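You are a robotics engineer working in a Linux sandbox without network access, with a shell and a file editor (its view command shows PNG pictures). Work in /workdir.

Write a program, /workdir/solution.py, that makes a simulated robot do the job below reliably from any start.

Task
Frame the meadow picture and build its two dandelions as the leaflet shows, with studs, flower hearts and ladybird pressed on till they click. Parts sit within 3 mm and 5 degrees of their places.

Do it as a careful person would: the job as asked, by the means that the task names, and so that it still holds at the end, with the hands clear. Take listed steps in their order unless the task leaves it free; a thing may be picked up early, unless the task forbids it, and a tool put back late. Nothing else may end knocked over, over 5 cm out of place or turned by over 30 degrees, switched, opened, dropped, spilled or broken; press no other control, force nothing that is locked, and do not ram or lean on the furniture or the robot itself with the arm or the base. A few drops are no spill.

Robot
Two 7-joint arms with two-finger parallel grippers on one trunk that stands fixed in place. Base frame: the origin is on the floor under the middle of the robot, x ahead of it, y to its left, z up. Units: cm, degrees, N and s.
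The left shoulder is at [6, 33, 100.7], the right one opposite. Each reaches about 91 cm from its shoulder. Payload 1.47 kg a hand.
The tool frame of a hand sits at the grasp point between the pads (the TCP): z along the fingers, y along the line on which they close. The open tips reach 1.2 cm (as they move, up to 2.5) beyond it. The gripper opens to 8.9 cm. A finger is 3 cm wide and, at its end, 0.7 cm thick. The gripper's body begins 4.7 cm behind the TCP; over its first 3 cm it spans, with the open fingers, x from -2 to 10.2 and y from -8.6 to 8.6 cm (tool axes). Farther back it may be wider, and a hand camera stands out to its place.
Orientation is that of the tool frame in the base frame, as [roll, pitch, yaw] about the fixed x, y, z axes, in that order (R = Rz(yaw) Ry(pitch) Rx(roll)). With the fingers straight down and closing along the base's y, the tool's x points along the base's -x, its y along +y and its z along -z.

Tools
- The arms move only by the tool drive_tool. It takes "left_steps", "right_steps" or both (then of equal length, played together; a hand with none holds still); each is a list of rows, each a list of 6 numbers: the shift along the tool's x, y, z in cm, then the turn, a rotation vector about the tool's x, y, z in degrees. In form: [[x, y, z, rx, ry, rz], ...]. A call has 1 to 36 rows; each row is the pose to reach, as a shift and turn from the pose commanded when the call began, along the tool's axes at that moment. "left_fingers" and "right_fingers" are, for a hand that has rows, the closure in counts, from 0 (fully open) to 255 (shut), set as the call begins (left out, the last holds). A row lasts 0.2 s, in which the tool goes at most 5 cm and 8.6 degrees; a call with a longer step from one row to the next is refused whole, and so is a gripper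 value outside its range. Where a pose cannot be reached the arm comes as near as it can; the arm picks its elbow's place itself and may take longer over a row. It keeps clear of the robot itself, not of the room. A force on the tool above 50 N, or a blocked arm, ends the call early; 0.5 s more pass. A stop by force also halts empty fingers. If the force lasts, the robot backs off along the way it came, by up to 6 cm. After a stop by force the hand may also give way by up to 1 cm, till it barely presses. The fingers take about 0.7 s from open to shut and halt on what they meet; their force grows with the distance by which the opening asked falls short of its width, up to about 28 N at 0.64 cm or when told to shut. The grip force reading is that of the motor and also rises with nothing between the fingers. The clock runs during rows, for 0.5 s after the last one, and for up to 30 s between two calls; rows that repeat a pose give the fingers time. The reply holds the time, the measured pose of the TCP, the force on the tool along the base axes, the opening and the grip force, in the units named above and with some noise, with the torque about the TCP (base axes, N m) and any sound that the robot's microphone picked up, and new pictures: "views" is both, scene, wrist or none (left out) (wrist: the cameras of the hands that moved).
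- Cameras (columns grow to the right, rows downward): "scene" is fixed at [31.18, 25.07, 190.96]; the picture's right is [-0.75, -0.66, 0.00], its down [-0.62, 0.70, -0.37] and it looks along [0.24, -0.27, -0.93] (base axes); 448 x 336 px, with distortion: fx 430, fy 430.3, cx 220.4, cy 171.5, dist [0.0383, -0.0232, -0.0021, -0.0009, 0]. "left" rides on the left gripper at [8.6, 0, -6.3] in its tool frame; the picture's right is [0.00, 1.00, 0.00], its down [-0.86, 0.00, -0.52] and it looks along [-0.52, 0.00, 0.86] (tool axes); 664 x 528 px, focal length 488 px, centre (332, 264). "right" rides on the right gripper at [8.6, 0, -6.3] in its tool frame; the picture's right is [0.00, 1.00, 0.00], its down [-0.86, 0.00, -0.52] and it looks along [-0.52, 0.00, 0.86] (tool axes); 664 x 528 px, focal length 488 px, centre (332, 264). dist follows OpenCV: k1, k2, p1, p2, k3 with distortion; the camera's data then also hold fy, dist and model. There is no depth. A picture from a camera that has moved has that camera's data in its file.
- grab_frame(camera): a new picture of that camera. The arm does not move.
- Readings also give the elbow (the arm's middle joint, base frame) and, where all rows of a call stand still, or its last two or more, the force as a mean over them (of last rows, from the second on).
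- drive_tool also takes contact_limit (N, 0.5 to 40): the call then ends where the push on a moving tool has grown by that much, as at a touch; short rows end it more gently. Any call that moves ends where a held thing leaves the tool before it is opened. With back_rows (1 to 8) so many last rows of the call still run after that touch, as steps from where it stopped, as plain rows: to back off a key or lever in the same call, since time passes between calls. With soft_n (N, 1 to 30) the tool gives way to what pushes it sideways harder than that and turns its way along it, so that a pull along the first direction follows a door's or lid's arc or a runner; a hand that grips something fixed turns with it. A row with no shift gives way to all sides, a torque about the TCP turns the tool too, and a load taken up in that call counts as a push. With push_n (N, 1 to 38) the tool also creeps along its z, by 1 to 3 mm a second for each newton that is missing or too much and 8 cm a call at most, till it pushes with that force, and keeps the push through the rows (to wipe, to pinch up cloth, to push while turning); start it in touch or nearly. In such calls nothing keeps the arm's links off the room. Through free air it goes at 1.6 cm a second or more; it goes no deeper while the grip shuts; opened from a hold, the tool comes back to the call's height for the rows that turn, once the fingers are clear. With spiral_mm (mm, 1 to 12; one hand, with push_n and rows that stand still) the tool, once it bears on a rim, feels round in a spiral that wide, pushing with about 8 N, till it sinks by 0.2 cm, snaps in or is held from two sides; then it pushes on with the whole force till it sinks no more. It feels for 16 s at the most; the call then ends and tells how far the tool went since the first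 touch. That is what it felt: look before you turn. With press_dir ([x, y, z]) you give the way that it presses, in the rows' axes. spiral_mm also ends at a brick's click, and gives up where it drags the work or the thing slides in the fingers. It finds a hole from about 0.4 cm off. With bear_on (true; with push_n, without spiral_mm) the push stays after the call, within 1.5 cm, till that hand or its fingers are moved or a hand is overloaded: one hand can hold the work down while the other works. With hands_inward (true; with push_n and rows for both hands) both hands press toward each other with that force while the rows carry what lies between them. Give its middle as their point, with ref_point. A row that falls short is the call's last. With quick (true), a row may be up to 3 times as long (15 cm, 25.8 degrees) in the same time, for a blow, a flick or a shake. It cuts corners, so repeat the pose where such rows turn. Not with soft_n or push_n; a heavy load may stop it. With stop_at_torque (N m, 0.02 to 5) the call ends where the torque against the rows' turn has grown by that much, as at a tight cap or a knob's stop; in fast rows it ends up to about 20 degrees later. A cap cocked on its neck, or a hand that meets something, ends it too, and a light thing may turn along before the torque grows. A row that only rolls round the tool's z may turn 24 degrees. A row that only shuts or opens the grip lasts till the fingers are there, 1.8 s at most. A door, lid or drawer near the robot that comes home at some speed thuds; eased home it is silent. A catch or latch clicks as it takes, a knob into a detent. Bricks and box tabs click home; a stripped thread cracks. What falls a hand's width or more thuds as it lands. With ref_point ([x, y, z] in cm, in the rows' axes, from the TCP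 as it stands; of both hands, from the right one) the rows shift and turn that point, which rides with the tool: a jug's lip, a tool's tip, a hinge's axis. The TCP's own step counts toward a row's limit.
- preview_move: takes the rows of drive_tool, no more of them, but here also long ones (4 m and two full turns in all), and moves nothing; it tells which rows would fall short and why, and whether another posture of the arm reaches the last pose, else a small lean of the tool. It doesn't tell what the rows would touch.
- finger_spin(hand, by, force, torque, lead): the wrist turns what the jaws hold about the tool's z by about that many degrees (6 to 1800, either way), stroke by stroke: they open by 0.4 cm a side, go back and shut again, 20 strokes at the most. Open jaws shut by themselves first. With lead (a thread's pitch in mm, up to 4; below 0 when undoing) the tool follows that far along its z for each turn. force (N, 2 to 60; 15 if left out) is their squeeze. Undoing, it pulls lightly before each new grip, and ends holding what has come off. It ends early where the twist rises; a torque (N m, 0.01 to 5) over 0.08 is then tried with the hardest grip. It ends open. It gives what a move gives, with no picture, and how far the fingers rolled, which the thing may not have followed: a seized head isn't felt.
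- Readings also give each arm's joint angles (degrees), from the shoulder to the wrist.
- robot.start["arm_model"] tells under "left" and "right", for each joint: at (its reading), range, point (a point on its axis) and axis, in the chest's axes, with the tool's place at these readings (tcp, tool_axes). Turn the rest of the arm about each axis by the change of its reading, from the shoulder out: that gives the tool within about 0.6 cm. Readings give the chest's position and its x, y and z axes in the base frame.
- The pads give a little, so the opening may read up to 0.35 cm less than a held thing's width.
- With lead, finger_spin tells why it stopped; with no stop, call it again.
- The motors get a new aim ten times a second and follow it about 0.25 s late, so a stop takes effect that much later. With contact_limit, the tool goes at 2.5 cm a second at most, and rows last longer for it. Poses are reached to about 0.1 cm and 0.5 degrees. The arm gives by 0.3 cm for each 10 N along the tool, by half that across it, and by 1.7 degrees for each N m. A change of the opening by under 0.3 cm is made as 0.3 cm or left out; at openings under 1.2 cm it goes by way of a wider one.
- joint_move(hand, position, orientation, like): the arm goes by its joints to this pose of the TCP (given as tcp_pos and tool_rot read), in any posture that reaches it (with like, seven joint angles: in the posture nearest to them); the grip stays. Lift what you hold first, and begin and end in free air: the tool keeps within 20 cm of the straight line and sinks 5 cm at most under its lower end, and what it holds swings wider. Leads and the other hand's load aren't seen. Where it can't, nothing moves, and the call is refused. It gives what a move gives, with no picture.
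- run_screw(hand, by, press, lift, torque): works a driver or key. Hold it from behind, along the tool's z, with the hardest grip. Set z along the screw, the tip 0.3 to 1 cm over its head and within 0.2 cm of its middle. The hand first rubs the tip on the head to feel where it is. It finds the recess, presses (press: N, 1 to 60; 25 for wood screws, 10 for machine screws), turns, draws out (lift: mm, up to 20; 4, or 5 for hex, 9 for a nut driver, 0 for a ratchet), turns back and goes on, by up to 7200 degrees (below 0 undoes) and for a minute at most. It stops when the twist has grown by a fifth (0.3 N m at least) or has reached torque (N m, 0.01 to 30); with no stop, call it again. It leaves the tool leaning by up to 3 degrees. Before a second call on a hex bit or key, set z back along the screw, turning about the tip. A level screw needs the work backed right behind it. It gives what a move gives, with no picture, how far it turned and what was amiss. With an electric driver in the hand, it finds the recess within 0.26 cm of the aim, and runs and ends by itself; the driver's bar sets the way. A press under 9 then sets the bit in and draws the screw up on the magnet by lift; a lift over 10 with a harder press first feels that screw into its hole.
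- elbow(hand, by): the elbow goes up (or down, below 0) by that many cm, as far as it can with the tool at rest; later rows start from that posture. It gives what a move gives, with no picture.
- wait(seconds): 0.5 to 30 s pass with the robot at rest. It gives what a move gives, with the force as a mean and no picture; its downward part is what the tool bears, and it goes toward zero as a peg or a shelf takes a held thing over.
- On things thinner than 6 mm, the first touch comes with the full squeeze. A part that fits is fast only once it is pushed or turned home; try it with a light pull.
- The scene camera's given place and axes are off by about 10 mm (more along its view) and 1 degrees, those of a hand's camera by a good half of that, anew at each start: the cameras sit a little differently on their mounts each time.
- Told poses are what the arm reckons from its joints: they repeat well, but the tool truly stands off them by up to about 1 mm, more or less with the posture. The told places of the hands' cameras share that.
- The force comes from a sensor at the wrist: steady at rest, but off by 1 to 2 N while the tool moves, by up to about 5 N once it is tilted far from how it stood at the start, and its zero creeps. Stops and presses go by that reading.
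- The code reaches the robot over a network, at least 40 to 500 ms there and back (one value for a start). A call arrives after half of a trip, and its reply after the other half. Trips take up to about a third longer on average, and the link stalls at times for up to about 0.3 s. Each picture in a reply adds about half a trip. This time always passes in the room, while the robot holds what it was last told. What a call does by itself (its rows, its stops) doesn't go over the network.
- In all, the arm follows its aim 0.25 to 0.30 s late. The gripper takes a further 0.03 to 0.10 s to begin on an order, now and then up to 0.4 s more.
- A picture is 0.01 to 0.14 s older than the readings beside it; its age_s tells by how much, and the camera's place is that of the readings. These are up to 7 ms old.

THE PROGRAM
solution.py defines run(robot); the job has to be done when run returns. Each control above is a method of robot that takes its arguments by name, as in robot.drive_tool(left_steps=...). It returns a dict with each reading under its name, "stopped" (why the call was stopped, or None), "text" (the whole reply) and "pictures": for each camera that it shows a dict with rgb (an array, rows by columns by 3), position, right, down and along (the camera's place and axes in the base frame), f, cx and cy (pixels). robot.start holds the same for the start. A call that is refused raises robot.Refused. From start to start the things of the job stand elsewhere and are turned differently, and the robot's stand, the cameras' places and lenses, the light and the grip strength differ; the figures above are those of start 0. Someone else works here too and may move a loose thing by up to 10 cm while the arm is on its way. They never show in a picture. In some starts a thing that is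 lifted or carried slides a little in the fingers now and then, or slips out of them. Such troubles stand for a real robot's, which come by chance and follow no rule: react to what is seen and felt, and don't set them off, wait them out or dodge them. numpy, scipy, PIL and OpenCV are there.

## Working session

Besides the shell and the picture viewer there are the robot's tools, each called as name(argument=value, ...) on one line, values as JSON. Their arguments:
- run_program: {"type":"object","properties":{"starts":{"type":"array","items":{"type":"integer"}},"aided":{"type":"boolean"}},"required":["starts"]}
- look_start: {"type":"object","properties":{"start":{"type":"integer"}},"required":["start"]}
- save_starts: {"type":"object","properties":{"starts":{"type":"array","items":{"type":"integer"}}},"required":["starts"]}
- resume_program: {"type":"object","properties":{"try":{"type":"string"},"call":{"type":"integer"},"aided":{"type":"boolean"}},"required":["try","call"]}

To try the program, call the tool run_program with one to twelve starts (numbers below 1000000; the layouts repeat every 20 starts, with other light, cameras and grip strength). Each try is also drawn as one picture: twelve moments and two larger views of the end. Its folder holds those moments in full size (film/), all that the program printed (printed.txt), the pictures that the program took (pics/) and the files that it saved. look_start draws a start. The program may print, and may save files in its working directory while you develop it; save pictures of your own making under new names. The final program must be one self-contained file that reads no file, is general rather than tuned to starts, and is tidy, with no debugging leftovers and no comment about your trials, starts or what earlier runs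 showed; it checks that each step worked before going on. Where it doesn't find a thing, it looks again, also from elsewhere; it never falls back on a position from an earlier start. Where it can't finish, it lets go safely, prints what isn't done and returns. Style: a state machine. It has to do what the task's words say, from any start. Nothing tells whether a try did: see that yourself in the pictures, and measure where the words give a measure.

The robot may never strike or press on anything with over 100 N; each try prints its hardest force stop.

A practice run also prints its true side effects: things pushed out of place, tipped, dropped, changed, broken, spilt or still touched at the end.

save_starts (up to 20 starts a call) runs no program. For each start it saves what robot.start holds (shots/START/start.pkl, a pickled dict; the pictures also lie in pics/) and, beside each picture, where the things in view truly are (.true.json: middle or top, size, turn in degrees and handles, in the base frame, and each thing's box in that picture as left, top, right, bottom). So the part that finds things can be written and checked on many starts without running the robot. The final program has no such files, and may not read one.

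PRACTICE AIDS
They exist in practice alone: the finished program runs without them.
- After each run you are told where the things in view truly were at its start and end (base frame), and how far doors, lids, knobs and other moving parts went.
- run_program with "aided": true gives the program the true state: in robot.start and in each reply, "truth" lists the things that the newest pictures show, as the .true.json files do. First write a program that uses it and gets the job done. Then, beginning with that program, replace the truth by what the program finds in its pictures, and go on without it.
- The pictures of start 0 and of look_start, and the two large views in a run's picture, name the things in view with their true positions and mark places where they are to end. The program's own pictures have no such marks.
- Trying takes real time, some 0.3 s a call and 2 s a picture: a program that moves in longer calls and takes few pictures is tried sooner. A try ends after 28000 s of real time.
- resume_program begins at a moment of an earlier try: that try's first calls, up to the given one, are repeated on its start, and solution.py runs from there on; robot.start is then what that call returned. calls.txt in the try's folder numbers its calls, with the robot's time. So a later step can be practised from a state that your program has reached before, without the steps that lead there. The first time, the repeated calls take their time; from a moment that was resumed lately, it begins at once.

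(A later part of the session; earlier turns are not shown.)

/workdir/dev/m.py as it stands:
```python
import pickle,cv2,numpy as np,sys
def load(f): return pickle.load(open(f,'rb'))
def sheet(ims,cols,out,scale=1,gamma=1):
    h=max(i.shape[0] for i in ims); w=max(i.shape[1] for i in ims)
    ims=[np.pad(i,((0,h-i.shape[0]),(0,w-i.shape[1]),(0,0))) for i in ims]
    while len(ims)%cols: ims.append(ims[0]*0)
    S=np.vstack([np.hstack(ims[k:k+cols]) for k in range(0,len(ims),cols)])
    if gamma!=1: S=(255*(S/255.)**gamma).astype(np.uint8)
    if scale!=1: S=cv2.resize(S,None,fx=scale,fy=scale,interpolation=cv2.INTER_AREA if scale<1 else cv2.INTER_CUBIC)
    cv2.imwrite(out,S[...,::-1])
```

```bash
cd /workdir; ls runs/023_start10/pics runs/023_start3/pics; cat runs/023_start10/pics/$(ls runs/023_start10/pics | grep json | tail -1); cat dev/ld.py; free -m; ulimit -a | head -20
```

```text
runs/023_start10/pics:
000_left.json
000_left.png
000_right.json
000_right.png
000_scene.json
000_scene.png
005_right.json
005_right.png
008_right.json
008_right.png
010_right.json
010_right.png
013_right.json
013_right.png
015_right.json
015_right.png
018_right.json
018_right.png
026_right.json
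026_right.png
031_right.json
031_right.png
035_right.json
035_right.png
040_right.json
040_right.png
044_right.json
044_right.png

runs/023_start3/pics:
000_left.json
000_left.png
000_right.json
000_right.png
000_scene.json
000_scene.png
006_right.json
006_right.png
009_right.json
009_right.png
011_right.json
011_right.png
014_right.json
014_right.png
016_right.json
016_right.png
019_right.json
019_right.png
027_right.json
027_right.png
032_right.json
032_right.png
036_right.json
036_right.png
041_right.json
041_right.png
045_right.json
045_right.png
051_left.json
051_left.png
053_left.json
053_left.png
056_left.json
056_left.png
058_left.json
058_left.png
061_left.json
061_left.png
069_left.json
069_left.png
074_left.json
074_left.png
078_left.json
078_left.png
{"position": [29.62, -29.03, 116.51], "right": [0.7517, 0.6595, -0.0007], "down": [0.5647, -0.6431, 0.5172], "along": [0.3407, -0.3892, -0.8559], "f": 488.1, "cx": 332.0, "cy": 264.0, "age_s": 0.034}import sys; sys.path.insert(0,'/workdir/dev')
from lib import *; import pickle,time,glob,json
from m import sheet,load
np.set_printoptions(suppress=True,linewidth=200)
class FH:
    def __init__(s,r): s.mount=r['mount']; s.camera_error=r['err'].copy(); s.doubt=0; s.width=8.9
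def mkview(h,d):
    h.width=d['width']; T=d['told']; h.pose=T@inv(h.mount)
    return View(h,dict(rgb=d['rgb'],f=d['f'],cx=332,cy=264,position=at(T),right=T[:3,0],down=T[:3,1],along=T[:3,2]))
def loadrec(path):
    rec=load(path); out={}
    for n in ('right','left'):
        h=FH(rec[n]); h.name=n; out[n]=(h,[mkview(h,d) for d in rec[n]['views']],rec[n]['board'])
    return out
def draw(v,items,scale=1,gamma=0.8,cover=[]):
    im=(255*(v.rgb/255.)**gamma).astype(np.uint8)
    if scale!=1: im=cv2.resize(im,None,fx=scale,fy=scale,interpolation=cv2.INTER_CUBIC)
    for shape,pose in items:
        p,n=v.contour(shape,pose,cover,900)
        for u in (v.project(p)+.5)*scale-.5: cv2.circle(im,tuple(np.rint(u*16).astype(int)),8,(255,0,255),-1,cv2.LINE_AA,4)
    return im

def scatter(rows,out='v/s1.png'):
    im=np.full((900,1800,3),230,np.uint8)
    f=[lambda a,b,l:(int(100+(a+.2)*380),int(150-b*280)),lambda a,b,l:(int(1000+(a+.2)*380),int(350-l*330))]
    for k in (0,1):
        for a in np.arange(-.25,1.9,.25): p=f[k](a,0,0); cv2.line(im,(p[0],0),(p[0],900),(190,190,190)); cv2.putText(im,'%.2f'%a,(p[0],890),0,.4,(0,0,0))
        for y in np.arange(-2.5,1.1,.25): p=f[k](-.4,y,y); cv2.line(im,(k*900,p[1]),(k*900+900,p[1]),(190,190,190)); cv2.putText(im,'%.2f'%y,(k*900,p[1]),0,.4,(0,0,0))
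        for n,a,b,l,c in rows:
            p=f[k](a,b,l); cv2.circle(im,p,7,tuple(int(x) for x in c),-1); cv2.putText(im,n,(p[0]-4,p[1]+4),0,.4,(0,0,0) if sum(c)>250 else (255,255,255))
    cv2.imwrite(out,im[...,::-1])

K={k.name:k for k in KINDS}
def recs(run): return load(glob.glob(f'runs/{run}*/rec.pkl')[0])['views']
def setup(r):
    h=FH(r); h.table_colour=r['colour']; h.name=r['hand']; v=mkview(h,r)
    S=Scene(r['board']); S.mounted=LEAFLET[:r['mounted']]; S.loose=[Part(K[n],p) for n,p in r['loose']]
    return v,S
               total        used        free      shared  buff/cache   available
Mem:            3984         357        3104          13         752        3627
Swap:              0           0           0
real-time non-blocking time  (microseconds, -R) unlimited
core file size              (blocks, -c) 0
data seg size               (kbytes, -d) unlimited
scheduling priority                 (-e) 0
file size                   (blocks, -f) unlimited
pending signals                     (-i) 15873
max locked memory           (kbytes, -l) 8192
max memory size             (kbytes, -m) unlimited
open files                          (-n) 20000
pipe size                (512 bytes, -p) 8
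POSIX message queues         (bytes, -q) 819200
real-time priority                  (-r) 0
stack size                  (kbytes, -s) 8192
cpu time                   (seconds, -t) unlimited
max user processes                  (-u) 15873
virtual memory              (kbytes, -v) unlimited
file locks                          (-x) unlimited
```

```bash
cd /workdir/runs; cat 023_start0/log.txt | cut -c1-220 | head -150
```

```text
FIND_BOARD | call 0 pic 0 t 0 
CALIBRATE | call 4 pic 1 t 6 
    cal [0.14, 0.17, 0.11, 0.15] [66.69, 1.51, 74.02] 0.06 [0.12, 0.3, 1.33]
    cal [0.14, 0.21, 0.13, 0.2, 0.17, 0.16] [66.69, 1.5, 74.02] -0.03 [0.16, 0.28, 1.33]
    cal [0.18, 0.32, 0.15, 0.19] [66.85, 1.46, 74.1] -0.15 [0.52, 0.54, -0.07]
    cal [0.28, 0.33, 0.29, 0.35, 0.25, 0.29] [66.84, 1.48, 74.08] 0.1 [0.37, 0.42, -0.03]
PICK long rail [52.4 -1.8] left wind 126 lean 0 cost 1.7 spot None | call 66 pic 21 t 187 real 469
    width 2.6
    grip 0.84 [-0.0, -0.01, 0.08] [-0.09, 0.1, -0.05]
    board 0.94 [-0.05, -0.01, -0.01] -0.04 bare 0.94 [-0.0, -0.0, 0.0] -0.0
    pegs 1.0 [0.0, 0.01, 0.0]
    # 79 drive_tool stopped in row 4 (left hand): the held thing left the tool; the commanded pose is now the measured one []
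INSERT: stopped in row 4 (left hand): the held thing left the tool; the commanded pose is now the measured one
RECOVER | call 79 pic 23 t 225 
FIND_LOST | call 81 pic 23 t 228 
    LOST [58.08, -3.68, 83.32]
PICK long rail [53.7  1.8] right wind 51 lean 0 cost 1.7 spot None | call 84 pic 24 t 234 real 500
PICK: the long rail is not where it was
RECOVER | call 94 pic 25 t 262 
SEARCH | call 96 pic 25 t 270 ['long rail']
SEARCH | call 125 pic 33 t 375 ['long rail']
PICK long rail [53.7  1.7] left wind 292 lean 6 cost 2.0 spot None | call 134 pic 36 t 404 real 627
    width 2.68
    grip 0.62 [0.2, 0.02, 0.33] [-0.04, 4.69, -0.15]
    grip 0.63 [0.26, 0.02, 0.3] [-0.05, 4.62, -0.17]
    board 0.99 [0.02, 0.01, 0.01] 0.07 bare 0.99 [0.0, 0.0, 0.0] -0.0
    pegs 1.0 [0.0, -0.01, 0.0]
    touch [0.03, 0.03, 0.77]
    grip 0.68 [-0.06, 0.01, 0.05] [-0.16, 0.57, 0.2]
    grip 0.67 [-0.06, 0.01, 0.07] [-0.28, 0.7, 0.21]
    insert [0.55, 0.85] 2.65 False
    # 147 drive_tool None [('the left tool went since the first touch', [-0.04, -0.13, -0.52])]
    grip 0.71 [0.07, 0.02, -0.04] [-0.09, 1.78, 0.16]
    grip 0.73 [0.07, 0.02, -0.08] [-0.15, 1.65, 0.15]
    spiral [-0.52, 0.86] [-0.02, -0.13, 0.26]
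    board 0.98 [0.02, -0.02, 0.01] 0.08 bare 0.87 [-0.0, 0.01, 0.0] -0.01
    check long rail (near side) 0.93 0.8 0.0
RETAKE | call 152 pic 41 t 473 
    width 2.6
SET_ASIDE | call 156 pic 41 t 483 
RELAY | call 156 pic 41 t 483 
    grip 0.68 [0.0, -0.05, 0.15] [-0.13, 0.71, -0.28]
    grip 0.69 [0.0, -0.06, 0.19] [-0.27, 0.89, -0.31]
PICK long rail [52.  1.] left wind 300 lean 0 cost 1.7 spot None | call 163 pic 42 t 502 real 681
    width 2.6
    grip 0.64 [0.21, 0.0, 0.11] [-0.19, 4.12, 0.07]
    grip 0.69 [0.28, -0.0, 0.06] [-0.36, 4.63, -0.06]
    board 0.94 [-0.01, 0.03, 0.0] 0.0 bare 0.94 [0.0, 0.0, 0.0] 0.0
    pegs 1.0 [0.0, -0.01, 0.0]
    touch [0.03, 0.03, 0.72]
    grip 0.68 [-0.14, 0.0, -0.01] [0.04, -0.72, 0.14]
    grip 0.67 [-0.14, 0.0, -0.0] [0.1, -0.73, 0.15]
    insert [0.88, 0.64] 2.65 False
    # 176 drive_tool None [('the left tool went since the first touch', [0.09, 0.54, -0.5])]
    grip 0.57 [0.09, 0.02, 0.31] [0.08, 5.27, -0.01]
    grip 0.58 [0.15, 0.01, 0.27] [-0.02, 5.23, -0.01]
    spiral [0.47, 0.06] [0.13, 0.58, 0.22]
    board 0.97 [-0.03, 0.1, -0.01] -2.49 bare 0.98 [-0.0, 0.0, 0.0] -0.02
    check long rail (near side) 0.88 0.82 0.0
RETAKE | call 181 pic 47 t 562 
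    width 2.6
SET_ASIDE | call 185 pic 47 t 571 
RELAY | call 185 pic 47 t 571 
    # 186 drive_tool stopped in row 3 (left hand): the held thing left the tool; the commanded pose is now the measured one []
RELAY: stopped in row 3 (left hand): the held thing left the tool; the commanded pose is now the measured one
RECOVER | call 186 pic 47 t 574 
FIND_LOST | call 188 pic 47 t 577 
    LOST [58.25, 7.21, 83.96]
GIVE_UP | call 194 pic 49 t 589 
Not done: long rail (near side), long rail (far side), short rail (right side), short rail (left side), stud (near right corner), stud (far right corner), stud (near left corner), stud (far left corner), calyx (left flow
VERDICT FAIL unfinished
END calls 198 pics 49 t 602.4 real 741
```

```bash
cd /workdir; cat dev/sh.py; python3 dev/sh.py 023_start0 21 22 23 24 37 38 39 40 47
```

```text
# sh.py RUN i j k ... : sheet of recorded views with the known parts drawn
from ld import *
R=recs(sys.argv[1]); ims=[]
for k in map(int,sys.argv[2:]):
    r=R[k]
    if r['board'] is None: ims.append(r['rgb']); continue
    v,S=setup(r); im=draw(v,[(S.assembly,S.board)]+[(p.kind.shape,p.pose) for p in S.loose],gamma=.75)
    cv2.putText(im,f"{k} {r['state']} {r['kind']}",(5,20),0,.6,(255,255,0),2); ims.append(im)
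while len(ims)%2 and len(ims)>1: ims.append(ims[0]*0)
cv2.imwrite('v/s1.png',(np.vstack([np.hstack(ims[i:i+2]) for i in range(0,len(ims),2)]) if len(ims)>1 else ims[0])[...,::-1])
```

View /workdir/v/s1.png

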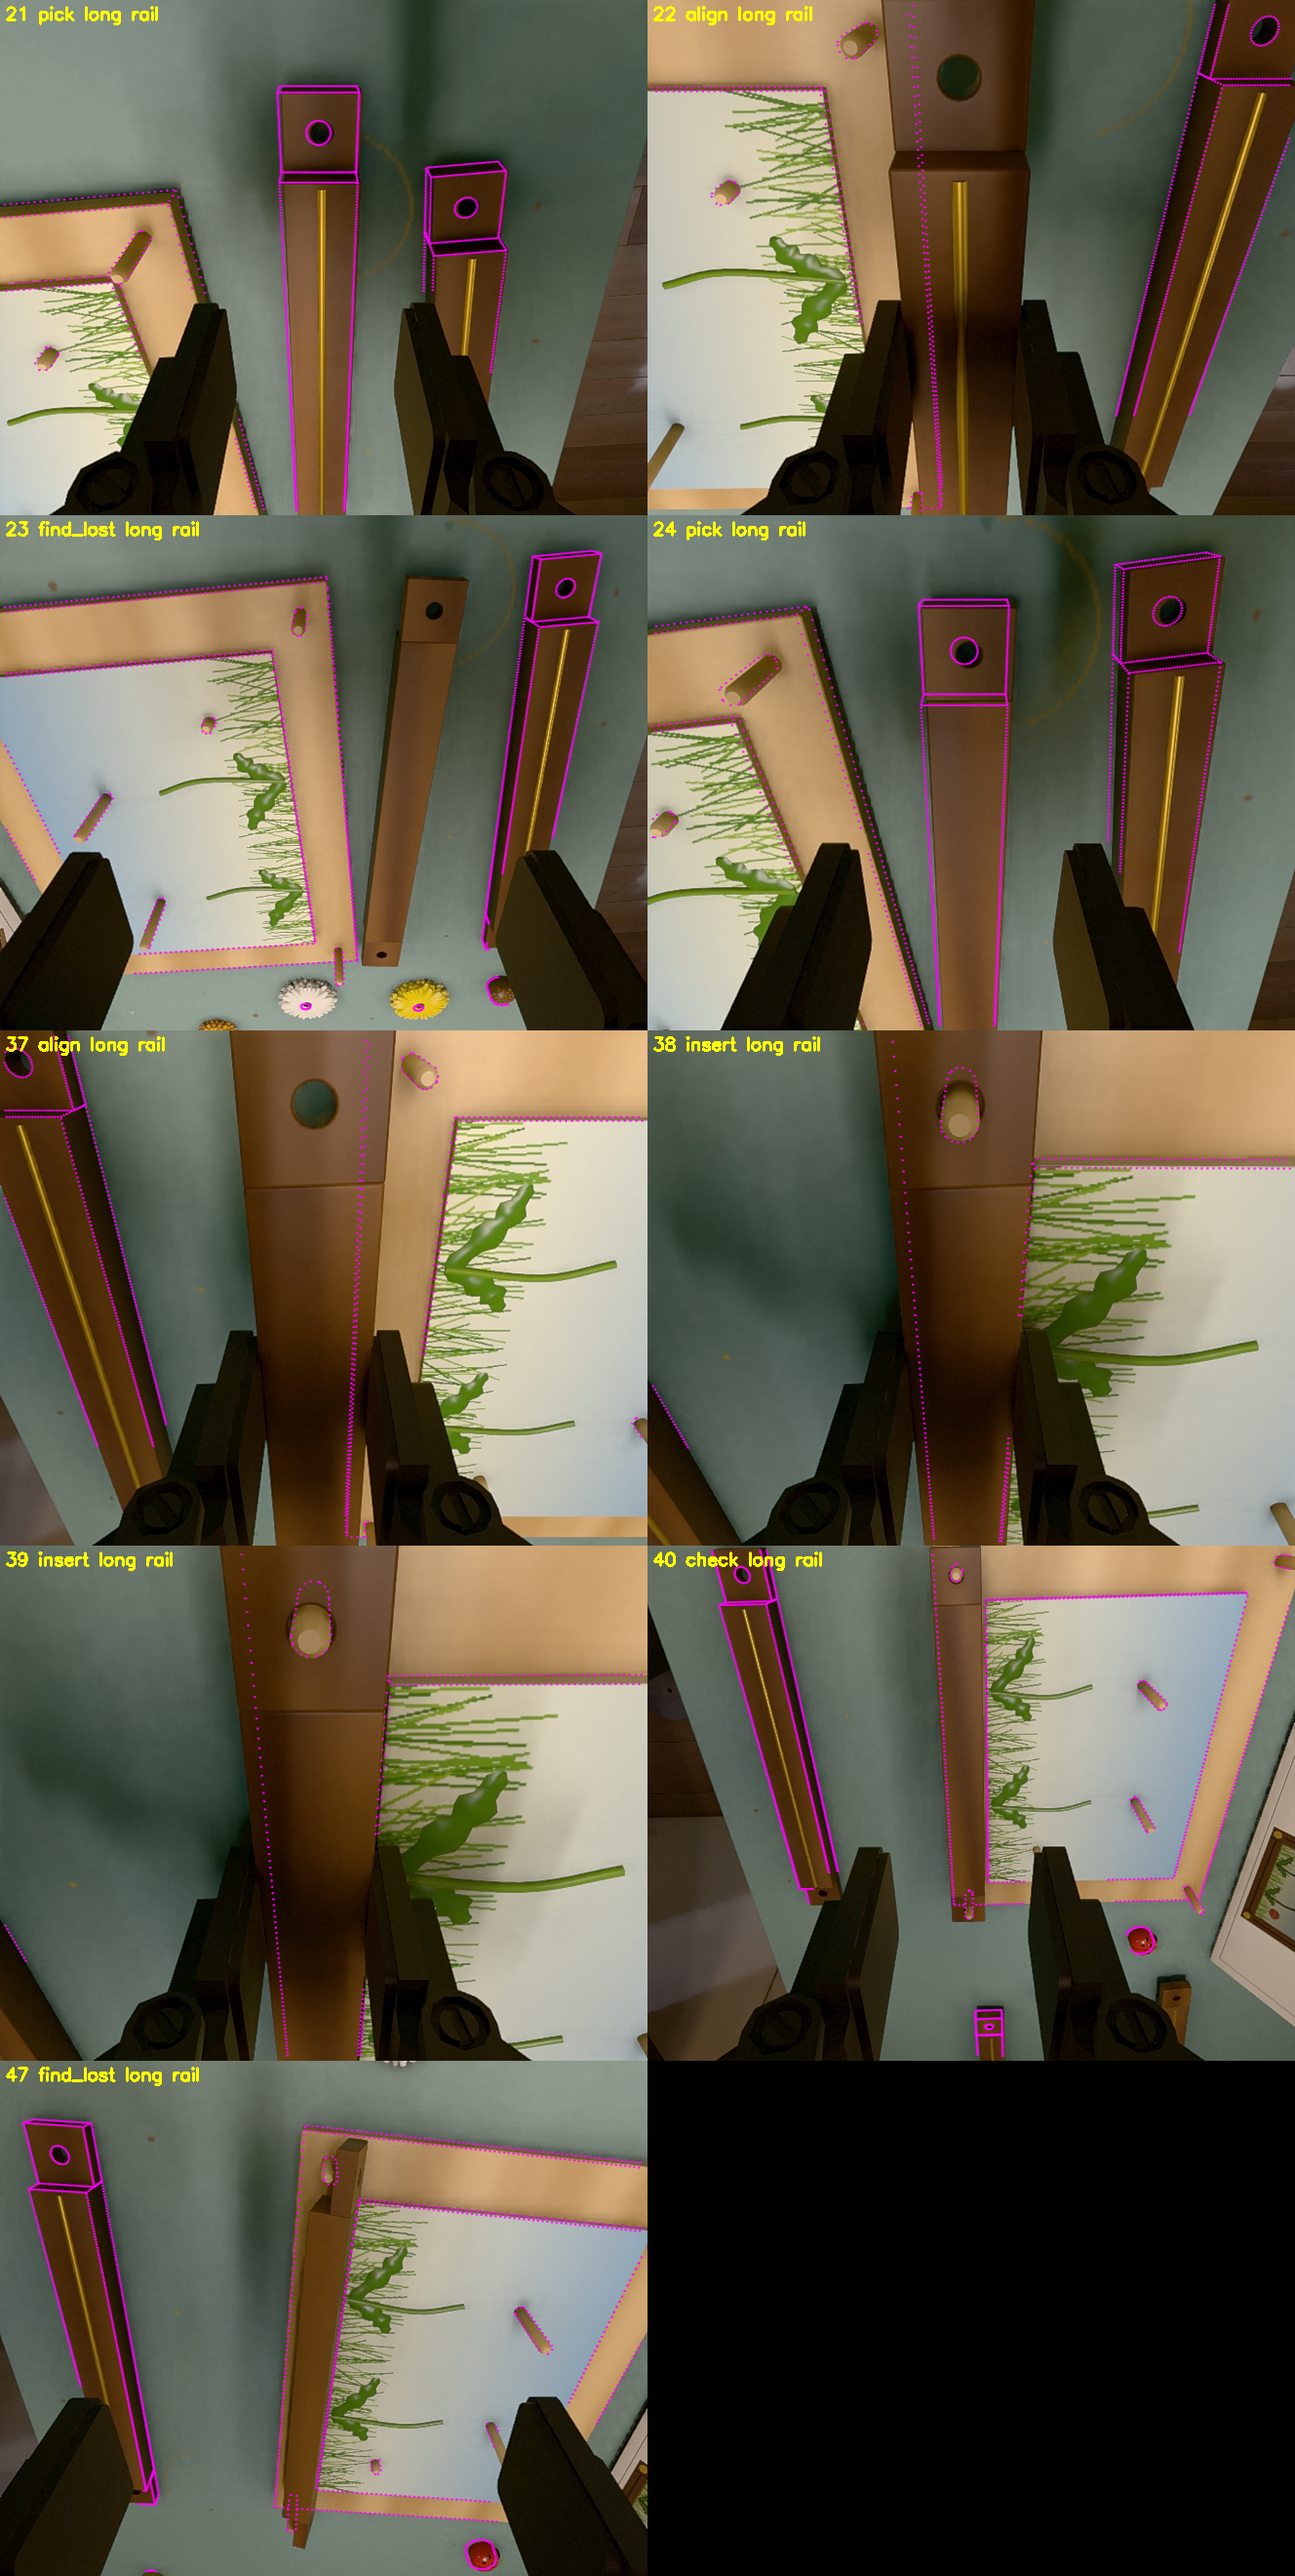

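```bash
cd /workdir/runs; grep -l "left the tool\|no longer held\|LOST" */printed.txt */log.txt 2>/dev/null; grep -h "left the tool" */printed.txt | cut -c1-150 | sort | uniq -c; ls | tr '\n' ' '; echo; sed -n '/short rail/,$p' 023_start9/log.txt | cut -c1-200 | head -70
```

```text
018_start0/printed.txt
023_start0/printed.txt
023_start9/printed.txt
023_start0/log.txt
023_start9/log.txt
      1     # 142 drive_tool stopped in row 1 (left hand): the held thing left the tool; the commanded pose is now the measured one []
      1     # 186 drive_tool stopped in row 3 (left hand): the held thing left the tool; the commanded pose is now the measured one [] [call 186 pic 47]
      1     # 237 joint_move stopped (right hand): the held thing left the tool; the commanded pose is now the measured one [] [call 237 pic 62]
      1     # 79 drive_tool stopped in row 4 (left hand): the held thing left the tool; the commanded pose is now the measured one [] [call 79 pic 23]
      1 ALIGN: stopped (right hand): the held thing left the tool; the commanded pose is now the measured one [call 237 pic 62]
      1 INSERT: stopped in row 4 (left hand): the held thing left the tool; the commanded pose is now the measured one [call 79 pic 23]
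      1 MOUNT: stopped in row 1 (left hand): the held thing left the tool; the commanded pose is now the measured one
      1 RELAY: stopped in row 3 (left hand): the held thing left the tool; the commanded pose is now the measured one [call 186 pic 47]
002_start0 003_start0 004_start0 005_start0 006_start0 007_start0 008_start0 009_start0 009_start12 009_start2 010_start0 010_start3 011_start0 011_start12 011_start2 012_start12 013_start12 014_start0 015_start0 016_start0 017_start0 018_start0 019_start0 020_start0 021_start0 021_start1 021_start3 022_start0 022_start1 022_start2 022_start4 022_start5 022_start6 023_start0 023_start10 023_start11 023_start12 023_start13 023_start14 023_start15 023_start2 023_start3 023_start7 023_start8 023_start9 
PICK short rail [ 59.5 -22.9] right wind 344 lean 6 cost 2.6 spot None | call 225 pic 60 t 662 real 808
PICK short rail [ 59.5 -22.7] right wind 166 lean 6 cost 2.3 spot None | call 229 pic 61 t 675 real 816
    width 2.69
    # 237 joint_move stopped (right hand): the held thing left the tool; the commanded pose is now the measured one []
ALIGN: stopped (right hand): the held thing left the tool; the commanded pose is now the measured one
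RECOVER | call 237 pic 62 t 700 
FIND_LOST | call 239 pic 62 t 703 
    LOST [61.73, -22.54, 84.25]
PICK short rail [ 60.1 -23.9] right wind 341 lean 15 cost 4.7 spot None | call 242 pic 63 t 708 real 836
    width 2.73
    grip 0.64 [-0.19, -0.08, -0.17] [-0.02, -3.59, -0.18]
    grip 0.62 [-0.2, -0.09, -0.2] [-0.0, -3.98, -0.29]
    board 0.83 [-0.04, 0.03, -0.02] -0.2 bare 0.86 [-0.0, -0.0, 0.0] 0.07
    pegs 1.0 [0.03, 0.01, 0.0]
    touch [0.0, -0.06, 1.93]
    grip 0.65 [0.04, 0.07, 0.1] [0.01, -1.68, 0.25]
    grip 0.72 [0.07, 0.11, 0.27] [0.06, -0.76, 0.52]
    insert [1.82, 1.57] 1.75 False
    # 256 drive_tool stopped in row 2 (right hand): it sank and bears again, or is held from two sides; the commanded pose is now the measured one [('the right tool went since the first touch', [-0.07
    grip 0.77 [0.01, -0.01, -0.07] [0.09, -0.49, -0.16]
    grip 0.73 [0.01, -0.01, -0.08] [0.14, -0.53, -0.17]
    spiral [1.73, 0.67] [-0.01, -0.02, 1.19]
INSERT: the short rail did not go onto its peg
RECOVER | call 257 pic 67 t 748 
    grip 0.69 [-0.05, 0.0, 0.03] [-0.07, 0.17, 0.06]
    grip 0.68 [-0.04, 0.0, 0.05] [-0.06, 0.27, 0.05]
    board 0.8 [-0.09, -0.01, -0.01] -0.27 bare 0.95 [0.0, -0.0, 0.0] 0.15
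    pegs 0.98 [-0.03, -0.0, 0.0]
    touch [0.05, -0.03, 0.66]
    grip 0.72 [0.04, -0.0, -0.04] [0.23, -0.24, -0.1]
    grip 0.74 [0.03, 0.0, -0.05] [0.45, -0.3, -0.1]
    insert [0.76, 0.67] 1.75 False
    # 265 drive_tool stopped in row 2 (right hand): the held thing left the tool; the commanded pose is now the measured one [('the right tool went since the first touch', [-0.25, 0.16, -0.17])]
INSERT: the short rail is no longer held
RECOVER | call 266 pic 70 t 767 
FIND_LOST | call 268 pic 70 t 770 
    LOST [56.0, -15.06, 83.36]
GIVE_UP | call 274 pic 72 t 781 
Not done: short rail (right side), short rail (left side), stud (near right corner), stud (far right corner), stud (near left corner), stud (far left corner), calyx (left flower), calyx (right flower)
VERDICT FAIL unfinished
END calls 278 pics 72 t 793.7 real 886
```

```bash
cd /workdir; python3 dev/sh.py 023_start9 61 62 63 64 66 67 69 70; grep -B12 -A8 "left the tool" runs/018_start0/printed.txt | cut -c1-160 | head -50
```

```text
    slid [0.02, 0.04, 0.0] 0.09
PICK long rail [44.1  1. ] left wind 134 lean 0 cost 3.8 spot None | call 123 pic 30 t 247 real 135
    grip 0.74 [-0.17, -0.16, 0.1] [0.1, 0.37, -0.11]
    board 0.77 [0.0, 0.0, 0.0] -0.15 pegs 0.93 [-0.0, -0.01, 0.0]
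    residual [-0.02, 0.03, 0.05] [-0.03, 0.2, -0.12]
    insert True 2.66 [0.4, 0.0, 0.6] [-0.03, -0.06] [0.07, 0.2, -0.12]
MOUNT: the long rail did not go onto its peg
RECOVER | call 136 pic 32 t 271 
    grip 0.79 [0.0, -0.0, -0.02] [-0.13, -0.33, 0.04]
    board 0.8 [0.04, 0.02, 0.0] 0.01 pegs 0.99 [-0.0, -0.01, 0.0]
    residual [0.01, 0.03, -0.01] [0.05, -0.17, -0.08]
    insert True 2.6 [-0.4, 0.4, 0.6] [0.05, 0.0] [-0.15, -0.07, -0.18]
    # 142 drive_tool stopped in row 1 (left hand): the held thing left the tool; the commanded pose is now the measured one []
MOUNT: stopped in row 1 (left hand): the held thing left the tool; the commanded pose is now the measured one
RECOVER | call 142 pic 33 t 280 
SEARCH | call 144 pic 33 t 282 ['long rail']
SEARCH | call 190 pic 47 t 364 ['long rail']
SEARCH | call 227 pic 57 t 433 ['long rail']
SEARCH | call 297 pic 79 t 546 ['long rail']
SEARCH | call 350 pic 93 t 648 ['long rail']
CHOOSE: no way to bring a long rail to its seat
RECOVER | call 379 pic 101 t 707 
```

View /workdir/v/s1.png

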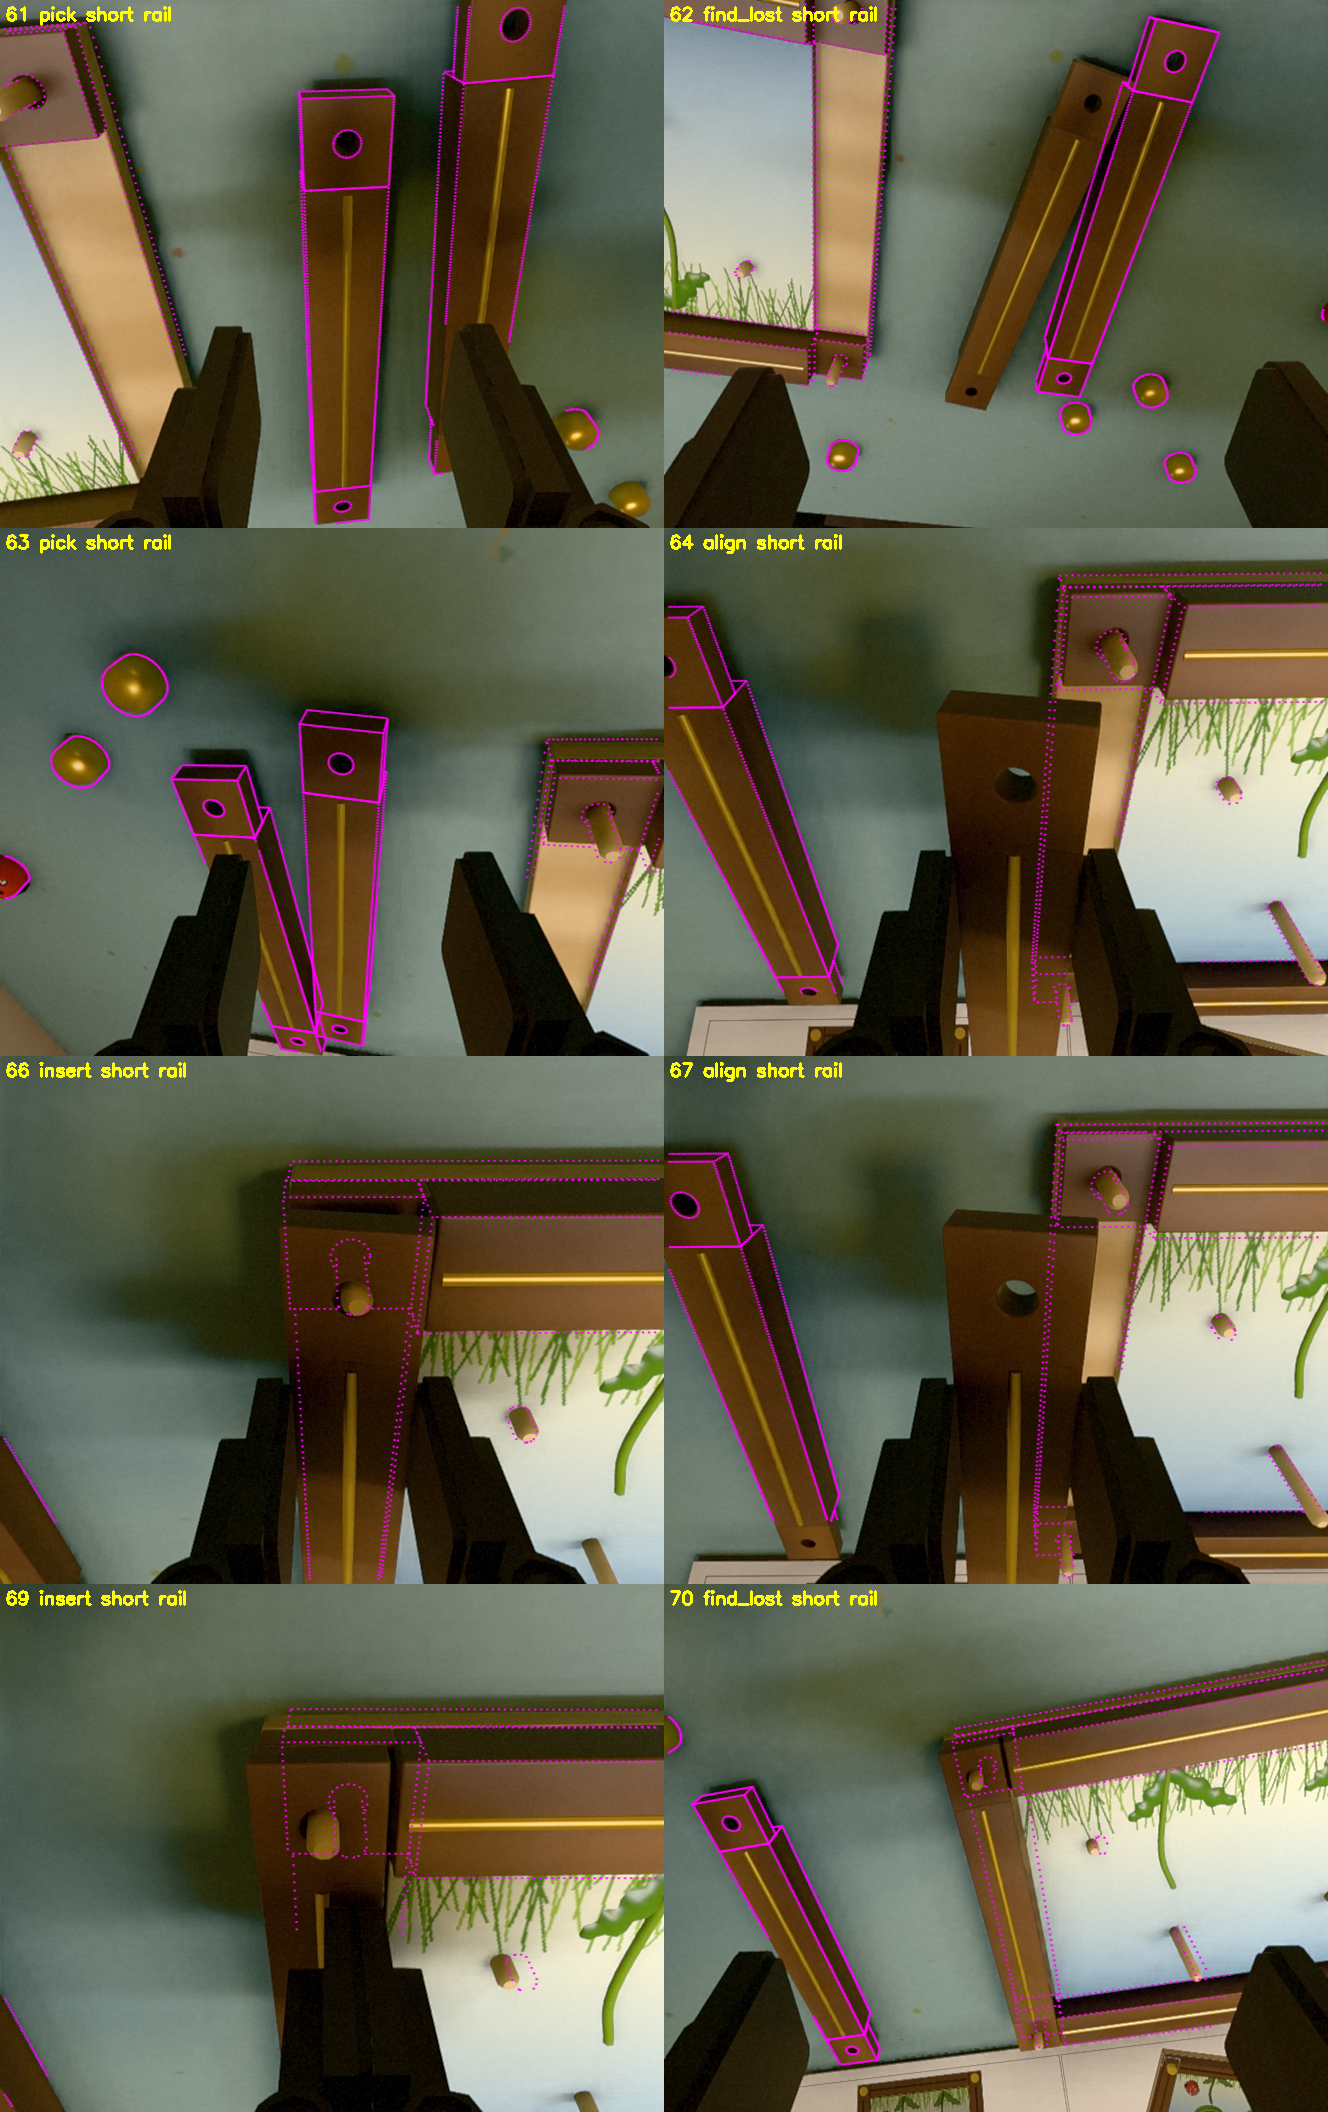

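```bash
cd /workdir/runs; grep -B4 -A1 "^RETAKE" 023_start{2,7,11,13}/log.txt | cut -c1-170; echo; grep -h "check " 023_start*/log.txt | awk '{n=NF; print $2,$3,$(n-2),$(n-1),$n}' | sort | awk '{k=$1" "($2 ~ /^\(/ ? "" : $2); a[k]=a[k]" "$(NF-2)"/"$(NF-1)} END{for(k in a) print k, a[k]}'
```

```text
023_start2/log.txt-    touch [0.05, -0.03, -0.06]
023_start2/log.txt-    insert [-0.06] 3.55 False
023_start2/log.txt-    board 0.78 [0.01, -0.01, 0.03] -0.03 bare 0.99 [-0.0, -0.0, 0.0] 0.02
023_start2/log.txt-    check calyx (right flower) 0.47 0.13 0.0
023_start2/log.txt:RETAKE | call 333 pic 69 t 866 
023_start2/log.txt-    width 5.32
--
023_start7/log.txt-    touch [0.01, -0.04, 0.01]
023_start7/log.txt-    insert [0.01] 3.55 False
023_start7/log.txt-    board 0.76 [-0.01, 0.03, 0.02] 0.07 bare 0.99 [-0.0, -0.02, 0.0] -0.06
023_start7/log.txt-    check calyx (right flower) 0.5 0.13 0.0
023_start7/log.txt:RETAKE | call 287 pic 61 t 567 
023_start7/log.txt-    width 5.36
--
023_start11/log.txt-    grip 0.87 [-0.12, -0.03, -0.18] [-0.15, -1.64, -0.3]
023_start11/log.txt-    insert [0.39, -0.1] 1.75 False
023_start11/log.txt-    board 0.92 [0.02, 0.0, 0.05] 0.02 bare 0.92 [0.01, -0.0, 0.0] 0.17
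023_start11/log.txt-    check short rail (right side) 0.42 0.56 0.0
023_start11/log.txt:RETAKE | call 169 pic 40 t 458 
023_start11/log.txt-    width 2.6
--
023_start11/log.txt-    touch [0.06, -0.03, -0.02]
023_start11/log.txt-    insert [-0.02] 3.55 False
023_start11/log.txt-    board 0.86 [0.07, 0.02, 0.03] 0.09 bare 0.97 [-0.03, -0.01, 0.0] -0.06
023_start11/log.txt-    check calyx (right flower) 0.43 0.14 0.0
023_start11/log.txt:RETAKE | call 334 pic 69 t 834 
023_start11/log.txt-    width 5.33
--
023_start13/log.txt-    grip 0.97 [0.05, -0.02, -0.07] [-0.17, 0.46, -0.01]
023_start13/log.txt-    insert [-0.03, -0.03] 1.75 False
023_start13/log.txt-    board 0.97 [-0.02, 0.01, -0.03] -0.21 bare 0.98 [0.02, -0.01, 0.0] 0.02
023_start13/log.txt-    check short rail (left side) 0.37 0.71 0.0
023_start13/log.txt:RETAKE | call 153 pic 39 t 404 
023_start13/log.txt-    width 2.59
--
023_start13/log.txt-    touch [0.03, -0.01, 0.02]
023_start13/log.txt-    insert [0.02] 3.55 False
023_start13/log.txt-    board 0.89 [-0.03, 0.0, 0.0] -0.0 bare 0.99 [0.01, -0.01, 0.0] 0.03
023_start13/log.txt-    check calyx (right flower) 0.36 0.12 0.0
023_start13/log.txt:RETAKE | call 303 pic 66 t 741 
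023_start13/log.txt-    width 5.33

calyx   1.0/0.03 1.0/0.03 1.0/0.04 1.0/0.05 1.0/0.05 1.0/0.06 1.0/0.08 0.36/0.12 0.43/0.14 0.46/0.15 0.47/0.13 0.5/0.13 0.53/0.12 0.53/0.12 0.62/0.03 0.62/0.14 0.65/0.11 0.86/0.04
brown heart  0.79/0.16 0.84/0.14 0.86/0.22 0.88/0.12 0.9/0.16 0.9/0.19
short rail  0.37/0.71 0.42/0.56 0.47/0.57 0.63/0.47 0.64/0.5 0.66/0.49 0.66/0.63 0.71/0.27 0.8/0.49 0.83/0.15 0.84/0.18 0.85/0.46 0.86/0.28 0.88/0.11 0.9/0.42 0.93/0.1 0.98/0.2 0.99/0.16
ladybird   0.92/0.09 0.92/0.15 0.96/0.08 0.96/0.17 0.98/0.11 0.99/0.09
orange small  0.69/0.13 0.97/0.06 1.0/0.04 1.0/0.04 1.0/0.06 1.0/0.07 1.0/0.07
white wide  1.0/0.03 1.0/0.04 1.0/0.04 1.0/0.04 1.0/0.05 1.0/0.07 1.0/0.09
yellow heart  0.8/0.25 0.87/0.2 0.89/0.19 0.92/0.24 0.93/0.19 0.94/0.18 0.98/0.18
stud   0.94/0.1 0.96/0.12 0.96/0.15 0.97/0.11 0.97/0.21 0.98/0.13 0.98/0.15 0.99/0.19 0.99/0.19 1.0/0.14 1.0/0.14 1.0/0.15 1.0/0.16 1.0/0.16 1.0/0.17 1.0/0.18 0.89/0.09 0.95/0.08 0.95/0.11 0.96/0.12 0.97/0.09 0.97/0.09 0.97/0.11 0.98/0.07 0.98/0.1 0.99/0.06 0.99/0.08 0.99/0.15 1.0/0.08 1.0/0.09 1.0/0.12 1.0/0.16
long rail  0.61/0.37 0.68/0.38 0.74/0.19 0.76/0.34 0.79/0.31 0.84/0.33 0.86/0.31 0.87/0.23 0.88/0.17 0.88/0.82 0.89/0.09 0.89/0.2 0.89/0.29 0.89/0.45 0.91/0.19 0.92/0.32 0.93/0.8 0.96/0.23 0.96/0.31 0.98/0.46
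yellow wide  1.0/0.03 1.0/0.04 1.0/0.05 1.0/0.05 1.0/0.06 1.0/0.07 1.0/0.07
grey small  0.76/0.11 0.79/0.11 0.82/0.14 0.93/0.04 1.0/0.05 1.0/0.06 1.0/0.07
```

```bash
cd /workdir; python3 - <<'E'
import cv2,numpy as np
fs=[('2',68),('13',65),('11',39),('13',38)]
ims=[cv2.imread(f'runs/023_start{k}/dbg_{n:03d}.jpg') for k,n in fs]
cv2.imwrite('v/s1.png',np.vstack([np.hstack(ims[:2]),np.hstack(ims[2:])]))
E
```

```text
(no output)
```

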